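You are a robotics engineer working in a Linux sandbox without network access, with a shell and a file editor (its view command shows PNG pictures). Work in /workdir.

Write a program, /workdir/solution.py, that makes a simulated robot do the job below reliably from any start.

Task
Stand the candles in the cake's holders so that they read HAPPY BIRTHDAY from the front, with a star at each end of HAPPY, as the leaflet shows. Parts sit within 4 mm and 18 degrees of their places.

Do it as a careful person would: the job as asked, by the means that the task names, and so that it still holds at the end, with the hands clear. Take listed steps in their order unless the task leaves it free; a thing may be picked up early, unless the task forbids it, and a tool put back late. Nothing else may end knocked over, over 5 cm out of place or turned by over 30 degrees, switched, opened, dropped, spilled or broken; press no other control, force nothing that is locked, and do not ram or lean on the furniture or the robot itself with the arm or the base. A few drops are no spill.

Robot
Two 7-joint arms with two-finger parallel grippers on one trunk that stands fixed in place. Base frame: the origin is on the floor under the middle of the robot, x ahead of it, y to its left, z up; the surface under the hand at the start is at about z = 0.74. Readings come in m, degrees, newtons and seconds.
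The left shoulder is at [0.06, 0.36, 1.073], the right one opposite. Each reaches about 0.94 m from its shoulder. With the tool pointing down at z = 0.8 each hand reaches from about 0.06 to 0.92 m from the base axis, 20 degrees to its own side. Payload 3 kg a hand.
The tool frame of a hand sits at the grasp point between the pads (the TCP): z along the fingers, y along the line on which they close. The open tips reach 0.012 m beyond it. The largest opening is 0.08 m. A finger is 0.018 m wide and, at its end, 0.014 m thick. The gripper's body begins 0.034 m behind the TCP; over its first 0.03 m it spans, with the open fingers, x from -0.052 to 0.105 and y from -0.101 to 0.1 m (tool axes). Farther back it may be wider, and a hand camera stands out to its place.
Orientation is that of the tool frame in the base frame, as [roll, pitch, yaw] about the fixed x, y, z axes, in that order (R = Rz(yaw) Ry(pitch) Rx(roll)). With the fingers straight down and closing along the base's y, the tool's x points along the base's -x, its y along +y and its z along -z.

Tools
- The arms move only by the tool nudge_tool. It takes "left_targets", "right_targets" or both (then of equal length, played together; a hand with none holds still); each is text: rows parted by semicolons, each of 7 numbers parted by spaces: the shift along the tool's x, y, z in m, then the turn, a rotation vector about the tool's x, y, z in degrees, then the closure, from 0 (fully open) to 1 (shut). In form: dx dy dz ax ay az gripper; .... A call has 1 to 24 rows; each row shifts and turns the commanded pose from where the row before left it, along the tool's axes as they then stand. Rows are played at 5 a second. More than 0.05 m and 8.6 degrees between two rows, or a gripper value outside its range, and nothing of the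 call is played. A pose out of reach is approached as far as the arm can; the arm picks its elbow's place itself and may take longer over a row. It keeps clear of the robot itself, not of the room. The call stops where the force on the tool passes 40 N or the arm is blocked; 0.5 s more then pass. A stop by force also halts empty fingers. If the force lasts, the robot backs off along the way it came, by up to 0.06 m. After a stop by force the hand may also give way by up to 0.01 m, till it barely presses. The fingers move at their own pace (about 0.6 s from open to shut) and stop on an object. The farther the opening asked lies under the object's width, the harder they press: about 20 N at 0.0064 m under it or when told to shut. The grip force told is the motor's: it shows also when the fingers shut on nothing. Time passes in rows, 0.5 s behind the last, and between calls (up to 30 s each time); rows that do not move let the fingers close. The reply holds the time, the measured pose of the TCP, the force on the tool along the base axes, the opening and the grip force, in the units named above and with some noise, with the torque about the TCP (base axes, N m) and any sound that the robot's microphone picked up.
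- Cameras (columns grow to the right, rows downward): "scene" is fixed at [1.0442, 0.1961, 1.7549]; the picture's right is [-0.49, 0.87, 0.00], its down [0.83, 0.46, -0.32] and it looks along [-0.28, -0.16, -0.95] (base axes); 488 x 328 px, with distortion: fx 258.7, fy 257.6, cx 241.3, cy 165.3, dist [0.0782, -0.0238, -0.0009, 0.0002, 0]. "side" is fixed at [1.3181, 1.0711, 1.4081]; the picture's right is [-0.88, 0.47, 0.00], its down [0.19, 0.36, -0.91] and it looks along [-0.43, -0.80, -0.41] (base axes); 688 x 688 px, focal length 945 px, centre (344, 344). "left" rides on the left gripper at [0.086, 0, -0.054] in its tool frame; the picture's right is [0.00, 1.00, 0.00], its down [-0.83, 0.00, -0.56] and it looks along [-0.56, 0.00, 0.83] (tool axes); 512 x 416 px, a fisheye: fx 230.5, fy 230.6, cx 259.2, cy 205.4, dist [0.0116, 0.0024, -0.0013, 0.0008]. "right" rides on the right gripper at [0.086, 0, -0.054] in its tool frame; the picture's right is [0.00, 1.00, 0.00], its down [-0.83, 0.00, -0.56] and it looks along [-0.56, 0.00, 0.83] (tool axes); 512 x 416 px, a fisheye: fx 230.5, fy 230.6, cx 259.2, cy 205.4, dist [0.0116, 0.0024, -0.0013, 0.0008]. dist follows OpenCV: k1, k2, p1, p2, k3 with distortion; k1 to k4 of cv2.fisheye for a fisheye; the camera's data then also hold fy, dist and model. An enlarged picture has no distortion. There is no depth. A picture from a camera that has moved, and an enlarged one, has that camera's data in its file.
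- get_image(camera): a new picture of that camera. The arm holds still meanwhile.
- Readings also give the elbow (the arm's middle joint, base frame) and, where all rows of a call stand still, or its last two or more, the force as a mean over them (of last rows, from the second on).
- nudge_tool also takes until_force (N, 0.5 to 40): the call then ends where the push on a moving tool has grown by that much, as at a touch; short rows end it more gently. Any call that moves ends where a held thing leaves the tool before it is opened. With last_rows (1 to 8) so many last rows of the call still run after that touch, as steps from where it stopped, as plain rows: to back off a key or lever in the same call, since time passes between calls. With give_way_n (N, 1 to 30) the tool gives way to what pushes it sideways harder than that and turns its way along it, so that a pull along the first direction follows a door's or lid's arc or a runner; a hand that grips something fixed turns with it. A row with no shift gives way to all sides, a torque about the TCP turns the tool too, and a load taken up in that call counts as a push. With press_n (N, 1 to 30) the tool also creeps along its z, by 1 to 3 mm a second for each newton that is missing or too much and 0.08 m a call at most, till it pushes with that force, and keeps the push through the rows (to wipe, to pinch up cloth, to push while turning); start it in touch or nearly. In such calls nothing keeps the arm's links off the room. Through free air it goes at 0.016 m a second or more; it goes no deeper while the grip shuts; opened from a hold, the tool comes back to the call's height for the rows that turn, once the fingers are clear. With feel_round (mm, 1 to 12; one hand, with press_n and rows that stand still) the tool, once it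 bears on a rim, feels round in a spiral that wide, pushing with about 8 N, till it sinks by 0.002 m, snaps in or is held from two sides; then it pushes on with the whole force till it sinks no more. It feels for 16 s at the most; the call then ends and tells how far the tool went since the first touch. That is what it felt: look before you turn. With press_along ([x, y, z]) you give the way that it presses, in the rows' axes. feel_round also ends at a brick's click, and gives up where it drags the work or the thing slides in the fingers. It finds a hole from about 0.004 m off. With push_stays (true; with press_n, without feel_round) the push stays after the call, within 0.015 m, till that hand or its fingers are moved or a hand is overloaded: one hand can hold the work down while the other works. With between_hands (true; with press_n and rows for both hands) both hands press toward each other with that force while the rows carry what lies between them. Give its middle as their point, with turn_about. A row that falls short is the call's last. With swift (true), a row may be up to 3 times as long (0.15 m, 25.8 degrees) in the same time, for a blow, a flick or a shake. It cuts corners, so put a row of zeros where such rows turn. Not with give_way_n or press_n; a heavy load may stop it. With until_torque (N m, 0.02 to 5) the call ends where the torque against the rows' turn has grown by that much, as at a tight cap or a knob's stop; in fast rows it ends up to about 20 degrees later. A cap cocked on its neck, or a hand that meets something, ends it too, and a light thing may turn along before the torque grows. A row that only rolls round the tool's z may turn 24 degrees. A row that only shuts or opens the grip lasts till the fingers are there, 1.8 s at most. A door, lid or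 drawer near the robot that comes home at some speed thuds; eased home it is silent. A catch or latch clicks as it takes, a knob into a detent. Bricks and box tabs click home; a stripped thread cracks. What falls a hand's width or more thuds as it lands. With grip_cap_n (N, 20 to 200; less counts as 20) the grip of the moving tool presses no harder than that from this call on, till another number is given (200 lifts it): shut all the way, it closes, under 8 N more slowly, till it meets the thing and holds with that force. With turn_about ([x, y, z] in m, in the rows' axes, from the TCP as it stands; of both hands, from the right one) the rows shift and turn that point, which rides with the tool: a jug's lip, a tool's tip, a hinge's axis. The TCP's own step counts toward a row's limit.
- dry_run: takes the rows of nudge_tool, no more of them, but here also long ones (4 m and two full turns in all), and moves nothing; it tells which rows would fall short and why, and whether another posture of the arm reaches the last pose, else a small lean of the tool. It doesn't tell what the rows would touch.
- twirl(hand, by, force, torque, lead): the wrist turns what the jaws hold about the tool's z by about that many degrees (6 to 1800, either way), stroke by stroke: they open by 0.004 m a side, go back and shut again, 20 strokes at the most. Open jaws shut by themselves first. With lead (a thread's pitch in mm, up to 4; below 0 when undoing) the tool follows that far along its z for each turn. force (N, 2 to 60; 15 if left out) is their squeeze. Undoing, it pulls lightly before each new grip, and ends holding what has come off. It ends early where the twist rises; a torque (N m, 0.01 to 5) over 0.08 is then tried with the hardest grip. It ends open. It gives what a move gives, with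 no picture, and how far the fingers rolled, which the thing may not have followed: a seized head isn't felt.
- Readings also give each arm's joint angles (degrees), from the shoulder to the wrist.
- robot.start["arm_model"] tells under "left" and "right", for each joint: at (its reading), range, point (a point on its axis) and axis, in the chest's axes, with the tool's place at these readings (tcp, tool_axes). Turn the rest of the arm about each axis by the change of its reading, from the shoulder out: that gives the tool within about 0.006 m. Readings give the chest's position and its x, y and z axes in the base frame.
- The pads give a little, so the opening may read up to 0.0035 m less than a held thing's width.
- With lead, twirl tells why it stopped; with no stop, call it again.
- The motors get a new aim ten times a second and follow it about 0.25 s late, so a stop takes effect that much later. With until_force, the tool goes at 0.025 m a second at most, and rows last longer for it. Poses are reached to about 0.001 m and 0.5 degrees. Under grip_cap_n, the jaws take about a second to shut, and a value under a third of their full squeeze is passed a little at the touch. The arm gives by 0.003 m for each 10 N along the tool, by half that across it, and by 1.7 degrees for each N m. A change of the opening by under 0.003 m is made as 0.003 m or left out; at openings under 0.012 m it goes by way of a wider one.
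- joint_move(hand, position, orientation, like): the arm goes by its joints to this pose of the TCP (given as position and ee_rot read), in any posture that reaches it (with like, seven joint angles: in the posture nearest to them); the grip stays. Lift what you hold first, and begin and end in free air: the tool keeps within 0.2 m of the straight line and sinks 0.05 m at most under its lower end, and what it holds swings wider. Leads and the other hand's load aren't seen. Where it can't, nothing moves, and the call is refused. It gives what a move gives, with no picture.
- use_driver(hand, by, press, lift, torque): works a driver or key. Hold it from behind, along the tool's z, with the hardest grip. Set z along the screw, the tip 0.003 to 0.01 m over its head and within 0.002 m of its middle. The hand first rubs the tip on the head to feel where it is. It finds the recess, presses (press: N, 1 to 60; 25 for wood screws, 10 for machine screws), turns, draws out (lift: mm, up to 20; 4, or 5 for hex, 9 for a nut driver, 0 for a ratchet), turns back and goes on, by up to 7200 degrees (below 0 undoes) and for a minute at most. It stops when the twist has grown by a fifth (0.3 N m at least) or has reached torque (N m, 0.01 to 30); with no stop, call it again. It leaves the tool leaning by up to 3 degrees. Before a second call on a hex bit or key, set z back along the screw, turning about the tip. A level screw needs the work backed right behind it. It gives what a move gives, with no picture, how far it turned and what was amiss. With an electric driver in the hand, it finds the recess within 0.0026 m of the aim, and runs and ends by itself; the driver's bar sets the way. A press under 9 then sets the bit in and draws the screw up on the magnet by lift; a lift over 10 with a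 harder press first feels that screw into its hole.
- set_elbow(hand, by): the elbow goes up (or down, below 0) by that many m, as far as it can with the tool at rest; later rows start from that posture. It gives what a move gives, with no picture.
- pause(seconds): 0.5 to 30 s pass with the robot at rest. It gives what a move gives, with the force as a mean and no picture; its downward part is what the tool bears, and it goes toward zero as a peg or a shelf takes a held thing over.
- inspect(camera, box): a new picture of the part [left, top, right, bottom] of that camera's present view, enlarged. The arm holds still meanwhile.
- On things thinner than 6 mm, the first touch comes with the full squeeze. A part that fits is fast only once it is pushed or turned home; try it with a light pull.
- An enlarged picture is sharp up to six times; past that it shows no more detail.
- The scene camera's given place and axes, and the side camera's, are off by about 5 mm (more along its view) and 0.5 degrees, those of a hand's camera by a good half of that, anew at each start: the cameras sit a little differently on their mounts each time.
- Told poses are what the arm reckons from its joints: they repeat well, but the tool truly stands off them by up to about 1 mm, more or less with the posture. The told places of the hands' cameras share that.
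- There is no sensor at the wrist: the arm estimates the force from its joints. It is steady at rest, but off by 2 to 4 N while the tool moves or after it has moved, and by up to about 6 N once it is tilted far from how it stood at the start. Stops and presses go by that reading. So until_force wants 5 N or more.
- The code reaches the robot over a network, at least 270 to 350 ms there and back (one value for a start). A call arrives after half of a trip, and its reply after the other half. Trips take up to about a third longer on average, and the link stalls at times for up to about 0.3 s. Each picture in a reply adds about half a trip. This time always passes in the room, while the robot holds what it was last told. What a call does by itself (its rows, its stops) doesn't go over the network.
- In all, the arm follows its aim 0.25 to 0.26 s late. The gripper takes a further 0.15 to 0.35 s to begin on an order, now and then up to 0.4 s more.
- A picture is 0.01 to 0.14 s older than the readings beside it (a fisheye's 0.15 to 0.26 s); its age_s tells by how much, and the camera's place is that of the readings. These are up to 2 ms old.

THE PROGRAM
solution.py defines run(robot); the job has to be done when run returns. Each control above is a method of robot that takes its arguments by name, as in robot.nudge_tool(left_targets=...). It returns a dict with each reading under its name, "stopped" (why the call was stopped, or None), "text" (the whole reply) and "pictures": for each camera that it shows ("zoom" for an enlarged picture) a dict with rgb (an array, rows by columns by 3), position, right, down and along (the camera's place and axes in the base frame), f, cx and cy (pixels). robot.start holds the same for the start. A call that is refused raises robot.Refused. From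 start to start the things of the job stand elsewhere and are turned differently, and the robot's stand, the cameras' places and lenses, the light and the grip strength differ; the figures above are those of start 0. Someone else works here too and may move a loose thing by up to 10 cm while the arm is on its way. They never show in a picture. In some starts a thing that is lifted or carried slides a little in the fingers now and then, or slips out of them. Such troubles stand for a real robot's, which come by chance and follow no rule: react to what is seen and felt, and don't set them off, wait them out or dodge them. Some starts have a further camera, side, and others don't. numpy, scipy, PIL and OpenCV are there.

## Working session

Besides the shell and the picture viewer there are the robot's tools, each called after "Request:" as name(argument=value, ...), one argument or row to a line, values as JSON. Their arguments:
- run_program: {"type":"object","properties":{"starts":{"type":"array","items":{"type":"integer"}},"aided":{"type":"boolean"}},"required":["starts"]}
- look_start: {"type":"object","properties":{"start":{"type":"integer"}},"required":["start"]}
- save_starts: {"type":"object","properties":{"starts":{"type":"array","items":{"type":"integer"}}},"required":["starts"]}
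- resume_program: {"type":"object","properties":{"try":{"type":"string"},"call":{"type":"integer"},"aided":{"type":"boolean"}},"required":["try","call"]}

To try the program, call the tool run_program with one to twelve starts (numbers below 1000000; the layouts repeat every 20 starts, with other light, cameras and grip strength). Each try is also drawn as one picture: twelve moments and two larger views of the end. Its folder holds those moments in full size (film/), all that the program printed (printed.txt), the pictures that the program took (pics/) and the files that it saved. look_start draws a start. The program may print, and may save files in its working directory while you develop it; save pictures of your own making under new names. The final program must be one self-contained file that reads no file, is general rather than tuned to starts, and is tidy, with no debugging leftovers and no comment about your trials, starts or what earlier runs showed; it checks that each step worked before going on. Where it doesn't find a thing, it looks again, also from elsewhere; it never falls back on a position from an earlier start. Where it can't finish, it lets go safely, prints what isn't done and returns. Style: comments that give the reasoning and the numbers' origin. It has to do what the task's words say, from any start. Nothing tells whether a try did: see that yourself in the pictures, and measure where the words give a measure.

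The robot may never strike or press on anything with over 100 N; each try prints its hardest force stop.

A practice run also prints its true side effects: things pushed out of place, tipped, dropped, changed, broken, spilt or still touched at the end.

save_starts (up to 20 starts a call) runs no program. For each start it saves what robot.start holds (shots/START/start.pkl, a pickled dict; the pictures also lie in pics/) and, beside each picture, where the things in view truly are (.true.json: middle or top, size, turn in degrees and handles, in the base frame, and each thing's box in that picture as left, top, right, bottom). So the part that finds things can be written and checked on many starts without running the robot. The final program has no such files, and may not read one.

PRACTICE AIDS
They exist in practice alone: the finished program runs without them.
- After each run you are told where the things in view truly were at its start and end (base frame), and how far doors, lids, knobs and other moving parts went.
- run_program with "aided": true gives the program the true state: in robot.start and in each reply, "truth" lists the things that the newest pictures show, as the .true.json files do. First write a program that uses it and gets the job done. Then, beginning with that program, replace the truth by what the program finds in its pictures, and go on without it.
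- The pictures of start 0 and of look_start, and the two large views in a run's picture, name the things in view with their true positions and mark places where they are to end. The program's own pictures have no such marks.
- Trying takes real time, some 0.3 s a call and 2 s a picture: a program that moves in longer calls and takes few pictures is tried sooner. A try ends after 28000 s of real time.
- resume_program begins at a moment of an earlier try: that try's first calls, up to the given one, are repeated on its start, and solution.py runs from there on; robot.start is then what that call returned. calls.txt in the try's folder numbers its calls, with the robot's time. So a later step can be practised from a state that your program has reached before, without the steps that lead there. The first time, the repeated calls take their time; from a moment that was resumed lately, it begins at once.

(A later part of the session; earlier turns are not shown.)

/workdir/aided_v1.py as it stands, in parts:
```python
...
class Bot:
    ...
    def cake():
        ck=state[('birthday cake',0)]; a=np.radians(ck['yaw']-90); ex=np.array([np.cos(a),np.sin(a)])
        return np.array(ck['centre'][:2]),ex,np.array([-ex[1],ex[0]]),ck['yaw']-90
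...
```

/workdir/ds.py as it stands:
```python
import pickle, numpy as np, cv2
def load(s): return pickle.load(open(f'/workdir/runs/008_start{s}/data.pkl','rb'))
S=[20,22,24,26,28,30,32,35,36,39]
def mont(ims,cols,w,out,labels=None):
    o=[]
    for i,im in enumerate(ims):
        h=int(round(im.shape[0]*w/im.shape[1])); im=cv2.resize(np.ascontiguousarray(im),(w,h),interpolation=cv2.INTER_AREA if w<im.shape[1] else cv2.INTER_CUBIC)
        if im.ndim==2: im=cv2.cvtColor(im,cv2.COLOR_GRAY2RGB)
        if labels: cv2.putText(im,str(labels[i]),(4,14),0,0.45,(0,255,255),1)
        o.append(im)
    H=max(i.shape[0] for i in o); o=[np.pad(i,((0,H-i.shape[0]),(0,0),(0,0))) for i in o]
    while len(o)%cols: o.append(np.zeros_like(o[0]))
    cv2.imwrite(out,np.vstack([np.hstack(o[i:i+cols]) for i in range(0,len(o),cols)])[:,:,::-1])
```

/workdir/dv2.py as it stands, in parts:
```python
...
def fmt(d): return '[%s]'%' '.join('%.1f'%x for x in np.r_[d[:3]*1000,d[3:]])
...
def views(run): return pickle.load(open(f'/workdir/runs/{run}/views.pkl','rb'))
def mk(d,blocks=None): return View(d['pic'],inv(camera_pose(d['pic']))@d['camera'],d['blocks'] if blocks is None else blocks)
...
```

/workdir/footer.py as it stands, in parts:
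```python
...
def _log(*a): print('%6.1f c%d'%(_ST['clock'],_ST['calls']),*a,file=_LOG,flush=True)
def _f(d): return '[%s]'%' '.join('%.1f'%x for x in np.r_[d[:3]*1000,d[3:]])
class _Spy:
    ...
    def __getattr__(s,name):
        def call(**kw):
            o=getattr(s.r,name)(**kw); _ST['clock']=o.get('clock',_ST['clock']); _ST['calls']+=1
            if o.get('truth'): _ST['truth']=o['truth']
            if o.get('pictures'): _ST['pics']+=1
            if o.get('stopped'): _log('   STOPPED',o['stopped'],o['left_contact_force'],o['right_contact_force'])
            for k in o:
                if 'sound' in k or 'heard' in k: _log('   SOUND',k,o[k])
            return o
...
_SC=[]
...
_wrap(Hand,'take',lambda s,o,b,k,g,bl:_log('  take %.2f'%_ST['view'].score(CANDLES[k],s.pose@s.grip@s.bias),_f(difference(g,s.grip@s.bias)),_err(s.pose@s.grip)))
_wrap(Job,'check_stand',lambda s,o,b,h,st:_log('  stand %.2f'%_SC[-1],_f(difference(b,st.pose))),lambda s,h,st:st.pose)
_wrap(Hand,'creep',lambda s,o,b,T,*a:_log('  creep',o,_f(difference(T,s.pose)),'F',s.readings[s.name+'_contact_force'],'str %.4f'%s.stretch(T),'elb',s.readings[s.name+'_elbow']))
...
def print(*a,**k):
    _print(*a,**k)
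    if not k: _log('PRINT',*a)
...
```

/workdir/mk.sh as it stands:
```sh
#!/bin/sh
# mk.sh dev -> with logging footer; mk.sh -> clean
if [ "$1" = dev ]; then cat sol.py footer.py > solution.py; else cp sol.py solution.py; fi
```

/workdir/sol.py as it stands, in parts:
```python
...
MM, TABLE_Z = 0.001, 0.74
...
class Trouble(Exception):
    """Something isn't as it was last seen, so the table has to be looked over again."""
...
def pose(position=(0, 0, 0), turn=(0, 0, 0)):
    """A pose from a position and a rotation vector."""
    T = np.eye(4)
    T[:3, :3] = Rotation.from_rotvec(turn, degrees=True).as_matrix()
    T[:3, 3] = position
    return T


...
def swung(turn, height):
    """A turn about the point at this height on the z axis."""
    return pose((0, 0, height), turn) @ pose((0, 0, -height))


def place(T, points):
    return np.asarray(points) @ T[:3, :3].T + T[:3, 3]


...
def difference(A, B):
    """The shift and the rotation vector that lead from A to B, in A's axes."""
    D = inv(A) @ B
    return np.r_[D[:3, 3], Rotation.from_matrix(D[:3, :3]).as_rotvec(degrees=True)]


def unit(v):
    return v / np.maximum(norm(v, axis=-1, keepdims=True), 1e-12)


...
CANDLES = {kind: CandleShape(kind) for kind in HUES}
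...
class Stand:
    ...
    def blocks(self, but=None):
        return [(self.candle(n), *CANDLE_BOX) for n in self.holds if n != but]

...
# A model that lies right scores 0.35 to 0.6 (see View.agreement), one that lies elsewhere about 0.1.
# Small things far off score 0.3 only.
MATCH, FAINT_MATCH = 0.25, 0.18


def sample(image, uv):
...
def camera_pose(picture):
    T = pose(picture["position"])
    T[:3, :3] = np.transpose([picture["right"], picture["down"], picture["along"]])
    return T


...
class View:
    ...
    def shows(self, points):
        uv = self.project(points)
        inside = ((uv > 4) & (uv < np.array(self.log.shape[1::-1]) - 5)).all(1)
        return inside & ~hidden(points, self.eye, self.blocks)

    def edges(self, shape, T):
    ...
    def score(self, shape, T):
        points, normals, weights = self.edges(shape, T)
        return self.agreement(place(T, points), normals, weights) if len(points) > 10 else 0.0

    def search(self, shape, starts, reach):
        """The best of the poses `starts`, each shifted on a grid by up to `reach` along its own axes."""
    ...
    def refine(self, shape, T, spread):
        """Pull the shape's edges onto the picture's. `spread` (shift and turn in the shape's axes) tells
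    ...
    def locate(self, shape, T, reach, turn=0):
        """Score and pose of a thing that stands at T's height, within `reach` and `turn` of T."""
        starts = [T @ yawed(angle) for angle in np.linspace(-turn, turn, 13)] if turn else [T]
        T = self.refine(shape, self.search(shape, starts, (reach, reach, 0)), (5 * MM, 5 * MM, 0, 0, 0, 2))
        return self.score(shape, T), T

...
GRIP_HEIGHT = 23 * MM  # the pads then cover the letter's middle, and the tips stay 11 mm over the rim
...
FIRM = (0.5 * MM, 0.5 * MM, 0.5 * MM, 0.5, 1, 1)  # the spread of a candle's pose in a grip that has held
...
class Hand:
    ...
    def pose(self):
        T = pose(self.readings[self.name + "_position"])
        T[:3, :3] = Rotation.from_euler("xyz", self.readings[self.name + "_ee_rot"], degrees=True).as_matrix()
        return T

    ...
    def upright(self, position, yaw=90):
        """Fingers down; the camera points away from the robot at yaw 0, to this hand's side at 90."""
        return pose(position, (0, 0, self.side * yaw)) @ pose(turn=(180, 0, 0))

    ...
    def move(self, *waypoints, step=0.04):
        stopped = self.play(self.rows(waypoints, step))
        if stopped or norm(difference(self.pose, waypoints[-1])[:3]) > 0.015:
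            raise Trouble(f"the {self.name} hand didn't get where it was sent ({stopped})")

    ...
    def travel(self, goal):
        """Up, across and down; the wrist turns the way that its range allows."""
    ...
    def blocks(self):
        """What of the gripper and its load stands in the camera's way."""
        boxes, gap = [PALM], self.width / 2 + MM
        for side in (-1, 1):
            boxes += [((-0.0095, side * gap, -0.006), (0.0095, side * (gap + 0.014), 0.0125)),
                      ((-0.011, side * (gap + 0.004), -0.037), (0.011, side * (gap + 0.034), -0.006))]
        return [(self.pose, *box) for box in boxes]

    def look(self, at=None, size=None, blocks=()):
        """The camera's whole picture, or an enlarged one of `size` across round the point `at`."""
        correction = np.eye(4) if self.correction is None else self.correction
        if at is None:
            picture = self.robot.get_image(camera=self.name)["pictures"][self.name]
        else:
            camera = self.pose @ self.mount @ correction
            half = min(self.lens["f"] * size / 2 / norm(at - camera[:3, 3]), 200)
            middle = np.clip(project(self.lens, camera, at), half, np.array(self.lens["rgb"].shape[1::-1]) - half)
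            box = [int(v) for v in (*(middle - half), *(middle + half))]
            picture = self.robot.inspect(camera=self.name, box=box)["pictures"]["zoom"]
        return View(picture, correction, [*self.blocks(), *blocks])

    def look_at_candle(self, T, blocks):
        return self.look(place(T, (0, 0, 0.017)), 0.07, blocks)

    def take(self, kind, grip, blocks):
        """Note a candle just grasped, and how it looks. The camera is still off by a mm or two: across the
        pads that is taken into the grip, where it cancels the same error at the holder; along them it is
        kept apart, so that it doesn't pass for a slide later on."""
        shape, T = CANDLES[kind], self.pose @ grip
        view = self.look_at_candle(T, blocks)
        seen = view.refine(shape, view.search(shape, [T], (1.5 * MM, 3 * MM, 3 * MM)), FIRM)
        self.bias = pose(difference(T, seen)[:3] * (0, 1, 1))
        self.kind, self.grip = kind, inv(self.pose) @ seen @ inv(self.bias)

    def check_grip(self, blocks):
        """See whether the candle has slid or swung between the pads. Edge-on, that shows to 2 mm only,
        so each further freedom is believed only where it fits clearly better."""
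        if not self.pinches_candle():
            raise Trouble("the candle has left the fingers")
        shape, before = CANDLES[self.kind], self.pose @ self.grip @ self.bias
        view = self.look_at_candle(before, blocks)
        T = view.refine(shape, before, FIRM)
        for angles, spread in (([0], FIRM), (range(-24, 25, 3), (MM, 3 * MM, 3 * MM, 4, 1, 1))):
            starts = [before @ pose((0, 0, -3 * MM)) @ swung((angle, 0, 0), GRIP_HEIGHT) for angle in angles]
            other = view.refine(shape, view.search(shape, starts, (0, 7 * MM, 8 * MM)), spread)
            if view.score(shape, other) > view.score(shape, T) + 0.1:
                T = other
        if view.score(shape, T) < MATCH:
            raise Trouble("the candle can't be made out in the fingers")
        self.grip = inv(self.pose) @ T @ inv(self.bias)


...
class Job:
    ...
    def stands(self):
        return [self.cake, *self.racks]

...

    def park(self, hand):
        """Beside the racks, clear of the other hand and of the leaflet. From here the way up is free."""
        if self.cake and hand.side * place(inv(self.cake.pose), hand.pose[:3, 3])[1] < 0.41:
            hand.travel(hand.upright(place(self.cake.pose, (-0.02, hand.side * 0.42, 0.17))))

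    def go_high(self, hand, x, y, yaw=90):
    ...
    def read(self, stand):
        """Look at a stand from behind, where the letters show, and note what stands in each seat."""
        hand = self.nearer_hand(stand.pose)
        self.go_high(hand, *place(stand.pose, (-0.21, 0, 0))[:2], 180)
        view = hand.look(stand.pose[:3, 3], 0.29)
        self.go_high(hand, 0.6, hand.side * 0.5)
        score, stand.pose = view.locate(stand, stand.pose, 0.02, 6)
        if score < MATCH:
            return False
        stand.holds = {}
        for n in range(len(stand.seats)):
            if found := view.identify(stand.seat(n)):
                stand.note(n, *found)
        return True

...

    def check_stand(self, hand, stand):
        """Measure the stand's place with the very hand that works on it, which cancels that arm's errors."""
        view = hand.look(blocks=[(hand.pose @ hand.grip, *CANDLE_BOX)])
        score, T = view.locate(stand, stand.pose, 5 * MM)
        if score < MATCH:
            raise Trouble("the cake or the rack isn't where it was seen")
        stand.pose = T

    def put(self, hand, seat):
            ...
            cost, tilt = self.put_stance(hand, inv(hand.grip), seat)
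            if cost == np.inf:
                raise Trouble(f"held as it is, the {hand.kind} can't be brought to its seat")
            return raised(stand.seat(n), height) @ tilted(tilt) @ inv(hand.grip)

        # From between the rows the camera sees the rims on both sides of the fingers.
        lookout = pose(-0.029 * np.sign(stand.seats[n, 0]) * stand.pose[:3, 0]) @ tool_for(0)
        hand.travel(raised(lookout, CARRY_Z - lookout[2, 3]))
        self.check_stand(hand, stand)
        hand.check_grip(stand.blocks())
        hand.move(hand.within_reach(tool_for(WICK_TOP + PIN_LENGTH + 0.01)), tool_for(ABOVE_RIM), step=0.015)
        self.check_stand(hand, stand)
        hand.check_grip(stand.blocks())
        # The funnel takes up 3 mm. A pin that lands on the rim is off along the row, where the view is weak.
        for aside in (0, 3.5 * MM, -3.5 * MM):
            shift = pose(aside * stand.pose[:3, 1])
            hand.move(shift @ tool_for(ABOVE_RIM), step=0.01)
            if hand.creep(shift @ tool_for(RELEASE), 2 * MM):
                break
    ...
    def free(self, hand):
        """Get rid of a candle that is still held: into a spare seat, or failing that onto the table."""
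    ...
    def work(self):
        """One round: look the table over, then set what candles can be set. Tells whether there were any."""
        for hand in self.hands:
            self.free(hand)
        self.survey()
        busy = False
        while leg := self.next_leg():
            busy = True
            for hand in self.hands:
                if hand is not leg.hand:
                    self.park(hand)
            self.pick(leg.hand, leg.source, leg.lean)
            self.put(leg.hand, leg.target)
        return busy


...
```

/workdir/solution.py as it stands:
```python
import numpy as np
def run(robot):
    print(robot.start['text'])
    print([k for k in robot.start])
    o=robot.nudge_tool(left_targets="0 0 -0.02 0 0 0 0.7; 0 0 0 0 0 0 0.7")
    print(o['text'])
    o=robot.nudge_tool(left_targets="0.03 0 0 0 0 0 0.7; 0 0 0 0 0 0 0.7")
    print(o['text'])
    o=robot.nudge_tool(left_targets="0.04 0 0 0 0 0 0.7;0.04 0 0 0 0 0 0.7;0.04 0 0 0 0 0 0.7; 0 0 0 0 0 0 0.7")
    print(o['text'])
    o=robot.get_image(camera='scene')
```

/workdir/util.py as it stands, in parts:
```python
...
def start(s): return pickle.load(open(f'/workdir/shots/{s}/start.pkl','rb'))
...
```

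View /workdir/start0/pics/000_scene.png

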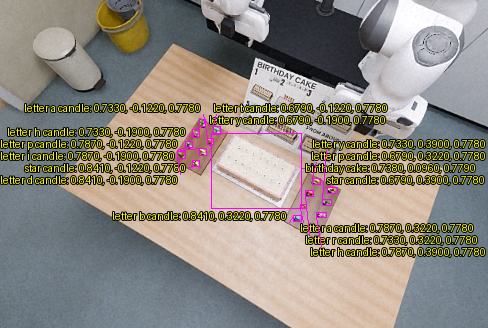

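View /workdir/start0/pics/000_side.png

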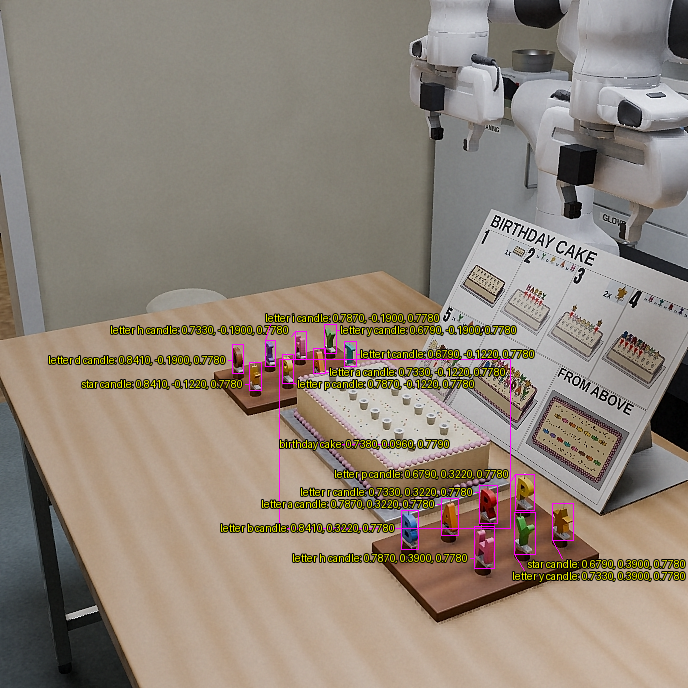

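```bash
cd /workdir && cat > u11.py <<'EOF'
from dv2 import *
import sys
for run in sys.argv[1:]:
    V=views(run); out=[]
    for d in V:
        rel=place(inv(d['pose']),d['pic']['position'])
        out.append((d['call'],d['hand'],(rel-[0.086,0,-0.054])*1000,d['kind'],d['pic'].get('age_s')))
    A=np.array([o[2] for o in out]); print(run,'sd',A.std(0).round(2),'med',np.median(A,0).round(2))
    for o in out:
        if norm(o[2]-np.median(A,0))>0.45: print('   ',o[0],o[1],o[2].round(2),o[3],o[4])
EOF
python3 u11.py 011_start40 011_start44 011_start50
```

```text
011_start40 sd [0.29 0.3  0.29] med [ 0.11 -0.44 -0.3 ]
    7 left [-0.4  -0.34 -0.4 ] None 0.213
    16 left [ 0.59  0.05 -0.05] None 0.208
    20 left [-0.51 -0.42 -0.5 ] None 0.216
    25 right [-0.69 -0.11 -0.65] None 0.173
    31 right [-0.21 -0.61  0.45] None 0.17
    34 left [ 0.31  0.15 -0.35] None 0.199
    37 left [ 0.61 -0.05 -0.05] None 0.216
    40 right [-0.68  0.25 -0.65] None 0.173
    49 right [-0.12 -0.77 -0.06] None 0.182
    63 right [ 0.32 -0.61 -1.05] None 0.186
    70 right [ 0.   -0.85 -0.55] A 0.181
    71 right [-0.1  -0.75 -0.65] A 0.177
    73 right [-0.1  -0.53 -0.95] A 0.175
    74 right [-0.1  -0.63 -0.95] A 0.179
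    85 right [-0.01 -0.55 -0.75] None 0.176
    88 right [ 0.59 -0.76 -0.3 ] P 0.186
    89 right [ 0.59 -0.76 -0.6 ] P 0.183
    109 left [ 0.23 -0.42  0.14] P 0.197
    120 right [-0.37 -0.6  -0.46] None 0.174
    127 right [ 0.14 -0.86 -0.72] Y 0.202
    128 right [ 0.11 -0.87 -0.81] Y 0.186
    130 right [-0.35 -0.54 -0.61] Y 0.201
    133 right [-0.51 -1.29 -0.22] Y 0.179
    134 right [-0.51 -1.29 -0.22] Y 0.17
    147 left [-0.5  -0.34 -0.35] None 0.201
    155 left [ 0.61  0.04 -0.2 ] None 0.195
    158 left [ 0.62  0.04 -0.11] None 0.22
    161 right [-0.3  0.3 -0.6] None 0.171
    166 right [ 0.29 -0.6  -0.7 ] None 0.172
    170 left [ 0.49 -0.55  0.4 ] None 0.222
    173 left [ 0.41  0.35 -0.35] None 0.222
    179 right [-0.5  -0.01 -0.3 ] None 0.182
    183 left [ 0.3  -0.61 -0.95] None 0.22
    184 right [ 0.4  -0.35 -0.65] None 0.188
    191 left [ 0.5   0.31 -0.45] None 0.205
    194 right [-0.49 -0.14 -0.4 ] None 0.184
    221 right [-0.16 -0.8  -0.52] None 0.173
    237 right [ 0.42 -0.64 -0.74] None 0.175
    256 left [ 0.29 -0.09  0.35] None 0.204
    258 left [-0.29 -0.49 -0.51] None 0.206
    265 left [ 0.14 -0.14  0.12] B 0.214
    266 left [ 0.24 -0.15  0.11] B 0.208
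    268 left [ 0.39 -0.25 -0.6 ] B 0.222
    269 left [ 0.39 -0.25 -0.6 ] B 0.213
    274 left [ 0.2  -0.52  0.28] None 0.207
    287 right [ 0.18 -1.01 -0.69] I 0.2
    288 right [ 0.06 -1.11 -0.88] I 0.181
    296 left [0.1  0.04 1.1 ] None 0.207
    303 left [ 0.49 -0.29 -0.05] R 0.21
    321 left [ 0.07 -0.2   0.2 ] T 0.198
    322 left [-0.03 -0.2   0.2 ] T 0.219
    332 left [-0.4  -0.25 -0.35] None 0.198
    342 left [ 0.15 -0.58  0.24] H 0.207
    351 right [-0.13 -0.73 -0.61] None 0.197
    358 right [-0.27 -0.72 -0.37] D 0.188
    359 right [-0.16 -0.82 -0.27] D 0.199
    410 left [-0.48 -0.   -0.15] None 0.216
    421 left [ 0.7   0.05 -0.2 ] None 0.198
    424 right [-0.41  0.05 -0.5 ] None 0.179
    436 left [ 0.61  0.16 -0.  ] None 0.21
    439 left [ 0.59  0.28 -0.35] None 0.208
    442 right [-0.51  0.21 -0.45] None 0.179
    447 right [-0.4  -0.7  -1.15] None 0.196
    454 left [ 0.49 -0.13 -0.15] None 0.214
    457 left [ 0.62 -0.06 -0.11] None 0.204
    460 right [-0.38 -0.05 -0.65] None 0.181
011_start44 sd [0.28 0.24 0.26] med [-0.31 -0.33 -0.35]
    7 left [-0.49 -0.84 -0.15] None 0.175
    15 left [ 0.49 -0.74  0.  ] None 0.202
    21 left [-0.    0.15 -0.55] None 0.181
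    24 right [-0.3   0.65 -0.7 ] None 0.2
    28 right [-0.18 -1.02 -0.45] None 0.202
    33 left [ 0.41 -0.59 -0.15] None 0.18
    36 left [ 0.3  -0.52 -0.25] None 0.191
    39 right [-0.58  0.71 -0.65] None 0.199
    47 right [-0.5 -0.1 -0.9] None 0.209
    51 right [-0.67 -0.   -0.7 ] H 0.216
    59 right [-0.75 -0.48 -0.34] None 0.212
    62 right [-0.33 -0.7  -0.65] None 0.217
    66 right [-0.79 -0.27 -0.8 ] None 0.205
    78 right [-0.65 -0.39 -0.91] None 0.197
    87 right [-0.88 -0.47 -0.45] P 0.192
    88 right [-0.78 -0.47 -0.35] P 0.194
    107 left [ 0.06 -0.3  -0.1 ] P 0.177
    108 left [ 0.17 -0.4  -0.1 ] P 0.177
    126 right [-0.62 -0.71 -0.61] Y 0.221
    127 right [-0.63 -0.71 -0.71] Y 0.223
    129 right [-0.7  -0.5  -0.83] Y 0.2
    130 right [-0.7  -0.5  -0.83] Y 0.212
    137 right [-0.29 -0.25 -0.9 ] None 0.222
    144 right [-0.76 -0.51 -0.46] * 0.208
    145 right [-0.76 -0.51 -0.46] * 0.224
    153 right [-0.3   0.13 -0.45] None 0.197
    163 left [-0.15 -0.59  0.25] * 0.171
    164 left [-0.05 -0.59  0.25] * 0.173
    181 left [ 0.11 -0.28 -0.15] B 0.191
    182 left [ 0.21 -0.28 -0.25] B 0.179
    197 right [-0.37 -0.81 -0.3 ] None 0.211
    203 right [-0.54 -0.12 -0.7 ] I 0.196
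    204 right [-0.54 -0.22 -0.8 ] I 0.201
    219 left [-0.32 -0.41  0.15] R 0.184
    220 left [-0.12 -0.41  0.14] R 0.193
    222 left [-0.8  -0.23 -0.5 ] R 0.201
    223 left [-0.8  -0.33 -0.5 ] R 0.189
    228 left [ 0.02  0.08 -0.15] None 0.173
    230 left [ 0.3  -0.21 -0.55] None 0.202
    240 left [-0.29 -0.36  0.15] T 0.185
    241 left [-0.29 -0.26  0.15] T 0.186
    248 left [ 0.1   0.05 -0.7 ] None 0.191
    267 right [-0.2  -0.45 -1.1 ] None 0.22
    344 left [ 0.01 -0.4  -0.8 ] None 0.193
    352 left [ 0.2   0.17 -0.25] None 0.202
011_start50 sd [0.28 0.2  0.27] med [-0.3   0.11 -0.36]
    7 left [-0.2  -0.05 -0.8 ] None 0.212
    12 right [-0.71 -0.01 -0.15] None 0.245
    21 left [-0.2   0.41  0.1 ] None 0.218
    24 right [ 0.6   0.6  -0.75] None 0.243
    28 right [-0.65 -0.49 -0.4 ] None 0.242
    33 left [ 0.   -0.21 -0.  ] None 0.223
    39 right [ 0.41  0.56 -0.6 ] None 0.229
    59 right [-0.7   0.06 -0.76] None 0.239
    68 right [-0.7   0.42 -0.55] A 0.232
    69 right [-0.6   0.42 -0.55] A 0.254
    122 right [-0.69  0.28 -0.55] None 0.236
    125 right [-0.61  0.12 -0.81] Y 0.24
    126 right [-0.51  0.12 -0.91] Y 0.257
    134 right [-0.54  0.19 -0.75] None 0.236
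    162 left [0.29 0.35 0.25] * 0.215
    163 left [0.29 0.35 0.15] * 0.234
    199 right [-0.76  0.02 -0.45] B 0.232
    200 right [-0.75  0.02 -0.35] B 0.234
    221 right [-0.23  0.09 -0.86] I 0.227
    236 left [ 0.12 -0.04 -0.45] R 0.225
    245 left [ 0.14  0.14 -0.2 ] None 0.222
    248 right [-0.66 -0.06 -0.87] None 0.237
    258 right [-0.79 -0.04 -0.27] R 0.251
    259 right [-0.89 -0.04 -0.26] R 0.238
    276 right [-0.89  0.28 -0.4 ] T 0.236
    277 right [-0.89  0.28 -0.4 ] T 0.237
    285 left [-0.37  0.59  0.19] None 0.234
    289 left [ 0.03 -0.16 -0.03] None 0.208
    292 left [-0.44  0.1   0.48] H 0.218
    293 left [-0.41 -0.01  0.57] H 0.218
    304 right [-0.51  0.   -0.8 ] None 0.25
    327 left [-0.06 -0.32 -0.18] None 0.22
    330 left [ 0.02  0.14 -0.01] A 0.232
    331 left [ 0.1   0.14 -0.12] A 0.237
    333 left [-0.23 -0.36  0.22] A 0.207
    334 left [-0.23 -0.36  0.22] A 0.214
    339 left [-0.06 -0.07  0.  ] None 0.235
    348 left [ 0.41  0.19 -0.45] Y 0.218
    349 left [ 0.41  0.19 -0.45] Y 0.214
    363 left [-0.3   0.55 -0.05] None 0.238
    371 left [ 0.31 -0.38 -0.25] None 0.24
```

```bash
cd /workdir && cat > u12.py <<'EOF'
from dv2 import *
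V=views('011_start40')
for d in V[:40]:
    C=inv(d['pose'])@camera_pose(d['pic'])
    print(d['call'],d['hand'],d['pic'].get('model'),C[:3,2].round(3),C[:3,0].round(3),d['pic']['rgb'].shape,round(d['pic']['f']),round(d['pic']['cx']),round(d['pic']['cy']), fmt(difference(camera_pose(d['pic']),d['camera'])))
EOF
python3 u12.py; cat runs/012_start42/printed.txt | head -30
```

```text
7 left fisheye [-0.562  0.     0.827] [0.001 1.    0.   ] (416, 512, 3) 230 259 205 [0.0 -0.0 0.0 -0.0 -0.0 -0.0]
8 right fisheye [-0.562  0.001  0.827] [ 0.     1.    -0.001] (416, 512, 3) 230 259 205 [-0.0 -0.0 0.0 0.0 -0.0 0.0]
12 left None [-0.561 -0.001  0.828] [0.    1.    0.002] (512, 512, 3) 311 255 426 [0.0 0.0 0.0 0.0 0.0 0.0]
16 left fisheye [-0.562  0.001  0.827] [ 0.001  1.    -0.001] (416, 512, 3) 230 259 205 [0.0 -0.0 -0.0 -0.0 -0.0 0.0]
18 left fisheye [-0.562 -0.001  0.827] [0.001 1.    0.002] (416, 512, 3) 230 259 205 [0.0 0.0 0.0 0.0 -0.0 -0.0]
20 left fisheye [-0.562 -0.001  0.827] [0.001 1.    0.001] (416, 512, 3) 230 259 205 [-0.0 -0.0 0.0 0.0 0.0 -0.0]
22 left fisheye [-0.562 -0.001  0.827] [0.    1.    0.002] (416, 512, 3) 230 259 205 [0.0 0.0 0.0 0.0 -0.0 -0.0]
25 right fisheye [-0.562  0.001  0.827] [-0.     1.    -0.001] (416, 512, 3) 230 259 205 [0.0 0.0 0.0 -0.0 0.0 -0.0]
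27 right fisheye [-0.562  0.002  0.827] [-0.     1.    -0.002] (416, 512, 3) 230 259 205 [0.0 0.0 0.0 -0.0 0.0 0.0]
29 right fisheye [-0.564  0.002  0.826] [ 0.001  1.    -0.002] (416, 512, 3) 230 259 205 [-0.0 0.0 -0.0 -0.0 0.0 0.0]
31 right fisheye [-0.563  0.002  0.827] [ 0.001  1.    -0.002] (416, 512, 3) 230 259 205 [0.0 0.0 0.0 0.0 0.0 0.0]
34 left None [-0.561  0.     0.828] [-0.  1. -0.] (512, 512, 3) 653 260 122 [-0.2 1.4 4.1 0.1 0.0 0.1]
37 left None [-0.56   0.001  0.828] [ 0.001  1.    -0.001] (512, 512, 3) 744 258 178 [-0.2 1.4 4.1 0.1 0.0 0.1]
40 right None [-0.56   0.     0.828] [0. 1. 0.] (512, 512, 3) 739 264 178 [1.3 2.5 4.8 0.5 0.1 -0.1]
45 right None [-0.564  0.002  0.826] [ 0.001  1.    -0.002] (512, 512, 3) 864 267 164 [1.3 2.5 4.8 0.5 0.1 -0.1]
49 right None [-0.564  0.002  0.826] [ 0.001  1.    -0.002] (512, 512, 3) 569 272 -2 [1.3 2.5 4.8 0.5 0.1 -0.1]
52 right fisheye [-0.563  0.002  0.826] [-0.     1.    -0.002] (416, 512, 3) 230 259 205 [1.3 2.5 4.8 0.5 0.1 -0.1]
53 right None [-0.563  0.001  0.826] [-0.     1.    -0.002] (512, 512, 3) 558 272 -2 [1.3 2.5 4.8 0.5 0.1 -0.1]
55 right fisheye [-0.563  0.001  0.826] [-0.     1.    -0.002] (416, 512, 3) 230 259 205 [1.3 2.5 4.8 0.5 0.1 -0.1]
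56 right None [-0.563  0.001  0.826] [-0.     1.    -0.002] (512, 512, 3) 558 272 -2 [1.3 2.5 4.8 0.5 0.1 -0.1]
61 right None [-0.562  0.002  0.827] [ 0.001  1.    -0.001] (512, 512, 3) 892 274 183 [1.3 2.5 4.8 0.5 0.1 -0.1]
63 right None [-0.564  0.001  0.826] [-0.001  1.    -0.002] (512, 512, 3) 862 276 157 [1.3 2.5 4.8 0.5 0.1 -0.1]
67 right None [-0.563  0.     0.826] [-0.001  1.    -0.001] (512, 512, 3) 568 270 -4 [1.3 2.5 4.8 0.5 0.1 -0.1]
70 right fisheye [-0.562  0.001  0.827] [ 0.     1.    -0.001] (416, 512, 3) 230 259 205 [1.3 2.5 4.8 0.5 0.1 -0.1]
71 right None [-0.562  0.001  0.827] [ 0.     1.    -0.001] (512, 512, 3) 562 270 -4 [1.3 2.5 4.8 0.5 0.1 -0.1]
73 right fisheye [-0.563  0.     0.826] [-0.     1.    -0.001] (416, 512, 3) 230 259 205 [1.3 2.5 4.8 0.5 0.1 -0.1]
74 right None [-0.563  0.     0.826] [-0.     1.    -0.001] (512, 512, 3) 559 272 -6 [1.3 2.5 4.8 0.5 0.1 -0.1]
79 right None [-0.562  0.001  0.827] [-0.     1.    -0.001] (512, 512, 3) 898 272 176 [1.3 2.5 4.8 0.5 0.1 -0.1]
81 right None [-0.563  0.     0.826] [-0.     1.    -0.001] (512, 512, 3) 857 265 160 [1.3 2.5 4.8 0.5 0.1 -0.1]
85 right None [-0.562  0.001  0.827] [-0.001  1.    -0.002] (512, 512, 3) 572 270 1 [1.3 2.5 4.8 0.5 0.1 -0.1]
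88 right fisheye [-0.564  0.001  0.826] [-0.     1.    -0.001] (416, 512, 3) 230 259 205 [1.3 2.5 4.8 0.5 0.1 -0.1]
89 right None [-0.564  0.     0.826] [-0.     1.    -0.001] (512, 512, 3) 556 270 1 [1.3 2.5 4.8 0.5 0.1 -0.1]
91 right fisheye [-0.564  0.002  0.826] [ 0.001  1.    -0.002] (416, 512, 3) 230 259 205 [1.3 2.5 4.8 0.5 0.1 -0.1]
92 right None [-0.564  0.002  0.826] [ 0.001  1.    -0.002] (512, 512, 3) 555 274 1 [1.3 2.5 4.8 0.5 0.1 -0.1]
97 right None [-0.563  0.001  0.827] [-0.     1.    -0.001] (512, 512, 3) 900 272 182 [1.3 2.5 4.8 0.5 0.1 -0.1]
101 left None [-0.561 -0.001  0.827] [0.001 1.    0.001] (512, 512, 3) 862 255 152 [-0.2 1.4 4.1 0.1 0.0 0.1]
105 left None [-0.562 -0.     0.827] [0.001 1.    0.001] (512, 512, 3) 572 253 -19 [-0.2 1.4 4.1 0.1 0.0 0.1]
108 left fisheye [-0.561 -0.002  0.828] [0.    1.    0.002] (416, 512, 3) 230 259 205 [-0.2 1.4 4.1 0.1 0.0 0.1]
109 left None [-0.561 -0.002  0.828] [0.    1.    0.002] (512, 512, 3) 566 253 -19 [-0.2 1.4 4.1 0.1 0.0 0.1]
111 left fisheye [-0.561 -0.001  0.828] [-0.     1.     0.001] (416, 512, 3) 230 259 205 [-0.2 1.4 4.1 0.1 0.0 0.1]
clock: 273.4
left_position: [0.634, -0.1797, 0.9141]
left_ee_rot: [179.8, 3.6, 90.5]
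left_contact_force: [-0.3, -0.6, -1.3]
left_wrist_torque: [0.11, 0.07, 0.24]
left_width: 0.0238
left_finger_force: 0.0
left_joint angles: [46.6, 54.5, -6.8, 58.6, 8.9, 64.8, -50.3]
left_elbow: [0.276, 0.145, 1.1902]
left hand out of reach, approached as far as the arm can: row 10 (row 10: the arm would meet the other arm; short by 0.011 m and 0.0 degrees)
right_position: [0.6818, -0.3146, 0.9892]
right_ee_rot: [-180.0, -0.4, -90.0]
right_contact_force: [0.4, 1.4, 0.1]
right_wrist_torque: [-0.14, 0.2, 0.04]
right_width: 0.0238
right_finger_force: 0.0
right_joint angles: [-5.2, 17.8, 10.3, 107.5, -4.3, 55.0, -83.0]
right_elbow: [0.2338, -0.3611, 1.3491]
left joints allow a turn about the tool's z of: [170.0, -180.0]
chest position: [0.0001, 0.0, 1.0728]
chest axes: [[1.0, -0.0001, 0.0], [0.0001, 1.0, 0.0001], [0.0, -0.0001, 1.0]]
['stopped', 'text', 'clock', 'left_position', 'left_ee_rot', 'left_contact_force', 'left_wrist_torque', 'left_width', 'left_finger_force', 'left_joint angles', 'left_elbow', 'left hand out of reach, approached as far as the arm can', 'right_position', 'right_ee_rot', 'right_contact_force', 'right_wrist_torque', 'right_width', 'right_finger_force', 'right_joint angles', 'right_elbow', "left joints allow a turn about the tool's z of", 'chest position', 'chest axes', 'truth', 'pictures', 'arm_model']
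clock: 274.4
left_position: [0.6339, -0.1788, 0.9191]
left_ee_rot: [179.8, 3.7, 90.5]
left_contact_force: [0.7, -0.1, -2.1]
left_wrist_torque: [0.15, 0.05, 0.2]
left_width: 0.0238
left_finger_force: 0.0
left_joint angles: [46.6, 54.0, -6.8, 58.8, 8.9, 65.0, -50.4]
```

```bash
cd /workdir && cp sol.py my/sol_v1.py && python3 - <<'EOF'
s=open('sol.py').read()
def rep(a,b):
    global s
    assert s.count(a)==1,(s.count(a),a)
    s=s.replace(a,b)
rep('''        inside = ((uv > 4) & (uv < np.array(self.log.shape[1::-1]) - 5)).all(1)
''','''        inside = ((uv > 4) & (uv < np.array(self.log.shape[1::-1]) - 5)).all(1)
        inside &= unit(points - self.eye) @ self.camera[:3, 2] > np.cos(np.radians(FIELD))
''')
rep('''MATCH, FAINT_MATCH = 0.25, 0.18
''','''MATCH, FAINT_MATCH = 0.25, 0.18
FIELD = 61  # the fisheye's picture fades to black 63 degrees off its axis
''')
rep('''        if at is None:
            picture = self.robot.get_image(camera=self.name)["pictures"][self.name]
''','''        if at is None:
            self.readings = self.robot.get_image(camera=self.name)
''')
rep('''            picture = self.robot.inspect(camera=self.name, box=box)["pictures"]["zoom"]
''','''            self.readings = self.robot.inspect(camera=self.name, box=box)
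        # The arm settles by up to 1 mm after a move, so the tool's pose is taken anew with each picture.
        picture = self.readings["pictures"][self.name if at is None else "zoom"]
''')
rep('''        shape, T = CANDLES[kind], self.pose @ grip
        view = self.look_at_candle(T, blocks)
''','''        view = self.look_at_candle(self.pose @ grip, blocks)
        shape, T = CANDLES[kind], self.pose @ grip
''')
rep('''        shape, before = CANDLES[self.kind], self.pose @ self.grip @ self.bias
        view = self.look_at_candle(before, blocks)
''','''        view = self.look_at_candle(self.pose @ self.grip, blocks)
        shape, before = CANDLES[self.kind], self.pose @ self.grip @ self.bias
''')
open('sol.py','w').write(s)
EOF
cat > u13.py <<'EOF'
# in-hand chain offline with the pose taken from the picture
from dv2 import *
import sys
from multiprocessing import Pool
def one(run):
    V=views(run); st=pickle.load(open('shots/0/start.pkl','rb')); out=[]
    mounts={}
    for h in('left','right'):
        T=pose(st[h+'_position']); T[:3,:3]=Rotation.from_euler('xyz',st[h+'_ee_rot'],degrees=True).as_matrix()
        mounts[h]=inv(T)@camera_pose(st['pictures'][h])
    for i,d in enumerate(V):
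        P=camera_pose(d['pic'])@inv(mounts[d['hand']])
        if d['at'] is None:
            if d['kind']:
                S_=stands(d); stand=min(S_,key=lambda s:norm(s.pose[:2,3]-d['pose'][:2,3]))
                v=mk(d); sc,T=v.locate(stand,stand.pose,5*MM); out.append('   stand %d %.2f %s'%(d['call'],sc,fmt(difference(stand.pose,T))))
            continue
        nx=V[i+1] if i+1<len(V) else None
        if d['kind'] is None and nx and nx['kind']:
            shape=CANDLES[nx['kind']]; v=mk(d); T=d['pose']@nx['grip']@nx['bias']; T=v.refine(shape,T,FIRM); g=inv(P)@T
            out.append('take %s %.2f'%(nx['kind'],v.score(shape,T)))
        elif d['kind']:
            v=mk(d); before=P@g; T=v.refine(shape,before,FIRM); sc=[v.score(shape,T)]
            for angles, spread in (([0], FIRM), (range(-24, 25, 3), (MM, 3 * MM, 3 * MM, 4, 1, 1))):
                starts = [before @ pose((0, 0, -3 * MM)) @ swung((angle, 0, 0), GRIP_HEIGHT) for angle in angles]
                other = v.refine(shape, v.search(shape, starts, (0, 7 * MM, 8 * MM)), spread); sc.append(v.score(shape,other))
            out.append('   grip %d %s %s%s'%(d['call'],np.round(sc,2),fmt(difference(before,T)),'  <<<' if sc[0]<0.42 or max(sc)>sc[0]+0.06 else ''))
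    return out
if __name__=='__main__':
    with Pool(3) as p:
        for run,o in zip(sys.argv[1:],p.map(one,sys.argv[1:])):
            print(run); 
            import re
            S_=[float(l.split()[2]) for l in o if 'stand' in l]; print(' stand first',np.sort(S_[::2])[:4],'second',np.sort(S_[1::2])[:4])
            G=np.array([[float(x) for x in re.search(r'\[(.*?)\]',l).group(1).split()] for l in o if 'grip' in l]); print(' firm',np.sort(G[:,0])[:5],'gain',np.sort(G.max(1)-G[:,0])[-5:].round(2))
            X=np.array([[float(x) for x in re.findall(r'\[(.*?)\]',l)[1].split()] for l in o if 'grip' in l]); print(' sd',X.std(0).round(2),'max',abs(X).max(0))
            for l in o:
                if '<<<' in l: print(l)
EOF
nproc; time python3 u13.py 011_start40 011_start44 011_start50
```

```text
2
011_start40
 stand first [0.36 0.36 0.37 0.37] second [0.28 0.36 0.36 0.36]
 firm [0.45 0.47 0.47 0.48 0.48] gain [0.03 0.03 0.03 0.04 0.04]
 sd [0.09 0.31 0.16 0.19 0.14 0.17] max [0.4 0.8 0.4 0.6 0.5 0.6]
011_start44
 stand first [0.34 0.37 0.38 0.39] second [0.32 0.37 0.38 0.38]
 firm [0.43 0.46 0.47 0.49 0.51] gain [0.03 0.03 0.04 0.04 0.06]
 sd [0.07 0.27 0.18 0.2  0.12 0.18] max [0.3 0.6 0.6 0.5 0.4 0.4]
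011_start50
 stand first [0.35 0.35 0.36 0.37] second [0.29 0.33 0.35 0.35]
 firm [0.49 0.5  0.5  0.5  0.51] gain [0.03 0.04 0.04 0.04 0.08]
 sd [0.05 0.27 0.13 0.15 0.11 0.14] max [0.1 0.5 0.3 0.4 0.3 0.4]
   grip 203 [0.5  0.54 0.58] [-0.1 0.2 -0.1 -0.0 0.2 -0.0]  <<<
real	1m19.781s
user	2m36.147s
sys	0m0.888s
```

```bash
cd /workdir && python3 - <<'EOF'
s=open('sol.py').read()
def rep(a,b):
    global s
    assert s.count(a)==1,(s.count(a),a)
    s=s.replace(a,b)
rep('''    def park(self, hand):
        """Beside the racks, clear of the other hand and of the leaflet. From here the way up is free."""
        if self.cake and hand.side * place(inv(self.cake.pose), hand.pose[:3, 3])[1] < 0.41:
            hand.travel(hand.upright(place(self.cake.pose, (-0.02, hand.side * 0.42, 0.17))))
''','''    def park(self, hand, aside=0.42):
        """Beside the racks, which end 0.33 from the cake's middle. From here the way up is clear of the leaflet."""
        if self.cake and hand.side * place(inv(self.cake.pose), hand.pose[:3, 3])[1] < aside - 0.01:
            hand.travel(hand.upright(place(self.cake.pose, (-0.04, hand.side * aside, 0.17))))
''')
rep('''                if hand is not leg.hand:
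                    self.park(hand)
''','''                if hand is not leg.hand:
                    self.park(hand, 0.55)  # the arms keep 0.15 apart, and either may go to either rack
''')
rep('''    def check_stand(self, hand, stand):
''','''    def check_stand(self, hand, stand, least):
''')
rep('''        if score < MATCH:
            raise Trouble("the cake or the rack isn't where it was seen")
''','''        if score < least:
            raise Trouble("the cake or the rack isn't where it was seen")
''')
rep('''        self.check_stand(hand, stand)
        hand.check_grip(stand.blocks())
        hand.move(hand.within''','''        self.check_stand(hand, stand, MATCH)
        hand.check_grip(stand.blocks())
        hand.move(hand.within''')
rep('''        self.check_stand(hand, stand)
        hand.check_grip(stand.blocks())
        # The funnel''','''        self.check_stand(hand, stand, FAINT_MATCH)  # this close, the hand's shadow lies on the rims
        hand.check_grip(stand.blocks())
        # The funnel''')
rep('''        if view.score(shape, T) < MATCH:
            raise Trouble("the candle can't be made out in the fingers")
''','''        if view.score(shape, T) < CLOSE_MATCH:
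            raise Trouble("the candle can't be made out in the fingers")
''')
rep('''# Small things far off score 0.3 only.
MATCH, FAINT_MATCH = 0.25, 0.18
''','''# Small things far off score 0.3 only; a candle in the fingers, large and sharp, at least 0.43.
CLOSE_MATCH, MATCH, FAINT_MATCH = 0.33, 0.25, 0.18
''')
open('sol.py','w').write(s)
f=open('footer.py').read()
f=f.replace("lambda s,o,b,h,st:_log('  stand %.2f'%_SC[-1],_f(difference(b,st.pose))),lambda s,h,st:st.pose)","lambda s,o,b,h,st,l:_log('  stand %.2f'%_SC[-1],_f(difference(b,st.pose))),lambda s,h,st,l:st.pose)")
f=f.replace("                if 'sound' in k or 'heard' in k: _log('   SOUND',k,o[k])","                if 'sound' in k or 'heard' in k or 'reach' in k or 'micro' in k: _log('   SOUND',k,o[k])")
open('footer.py','w').write(f)
EOF
./mk.sh dev; python3 -c "import solution"; rm -f log.txt; du -sh runs; df -h . | tail -1
```

```text
1.8G	runs
/dev/vda        252G  3.2G   78G   4% /
```

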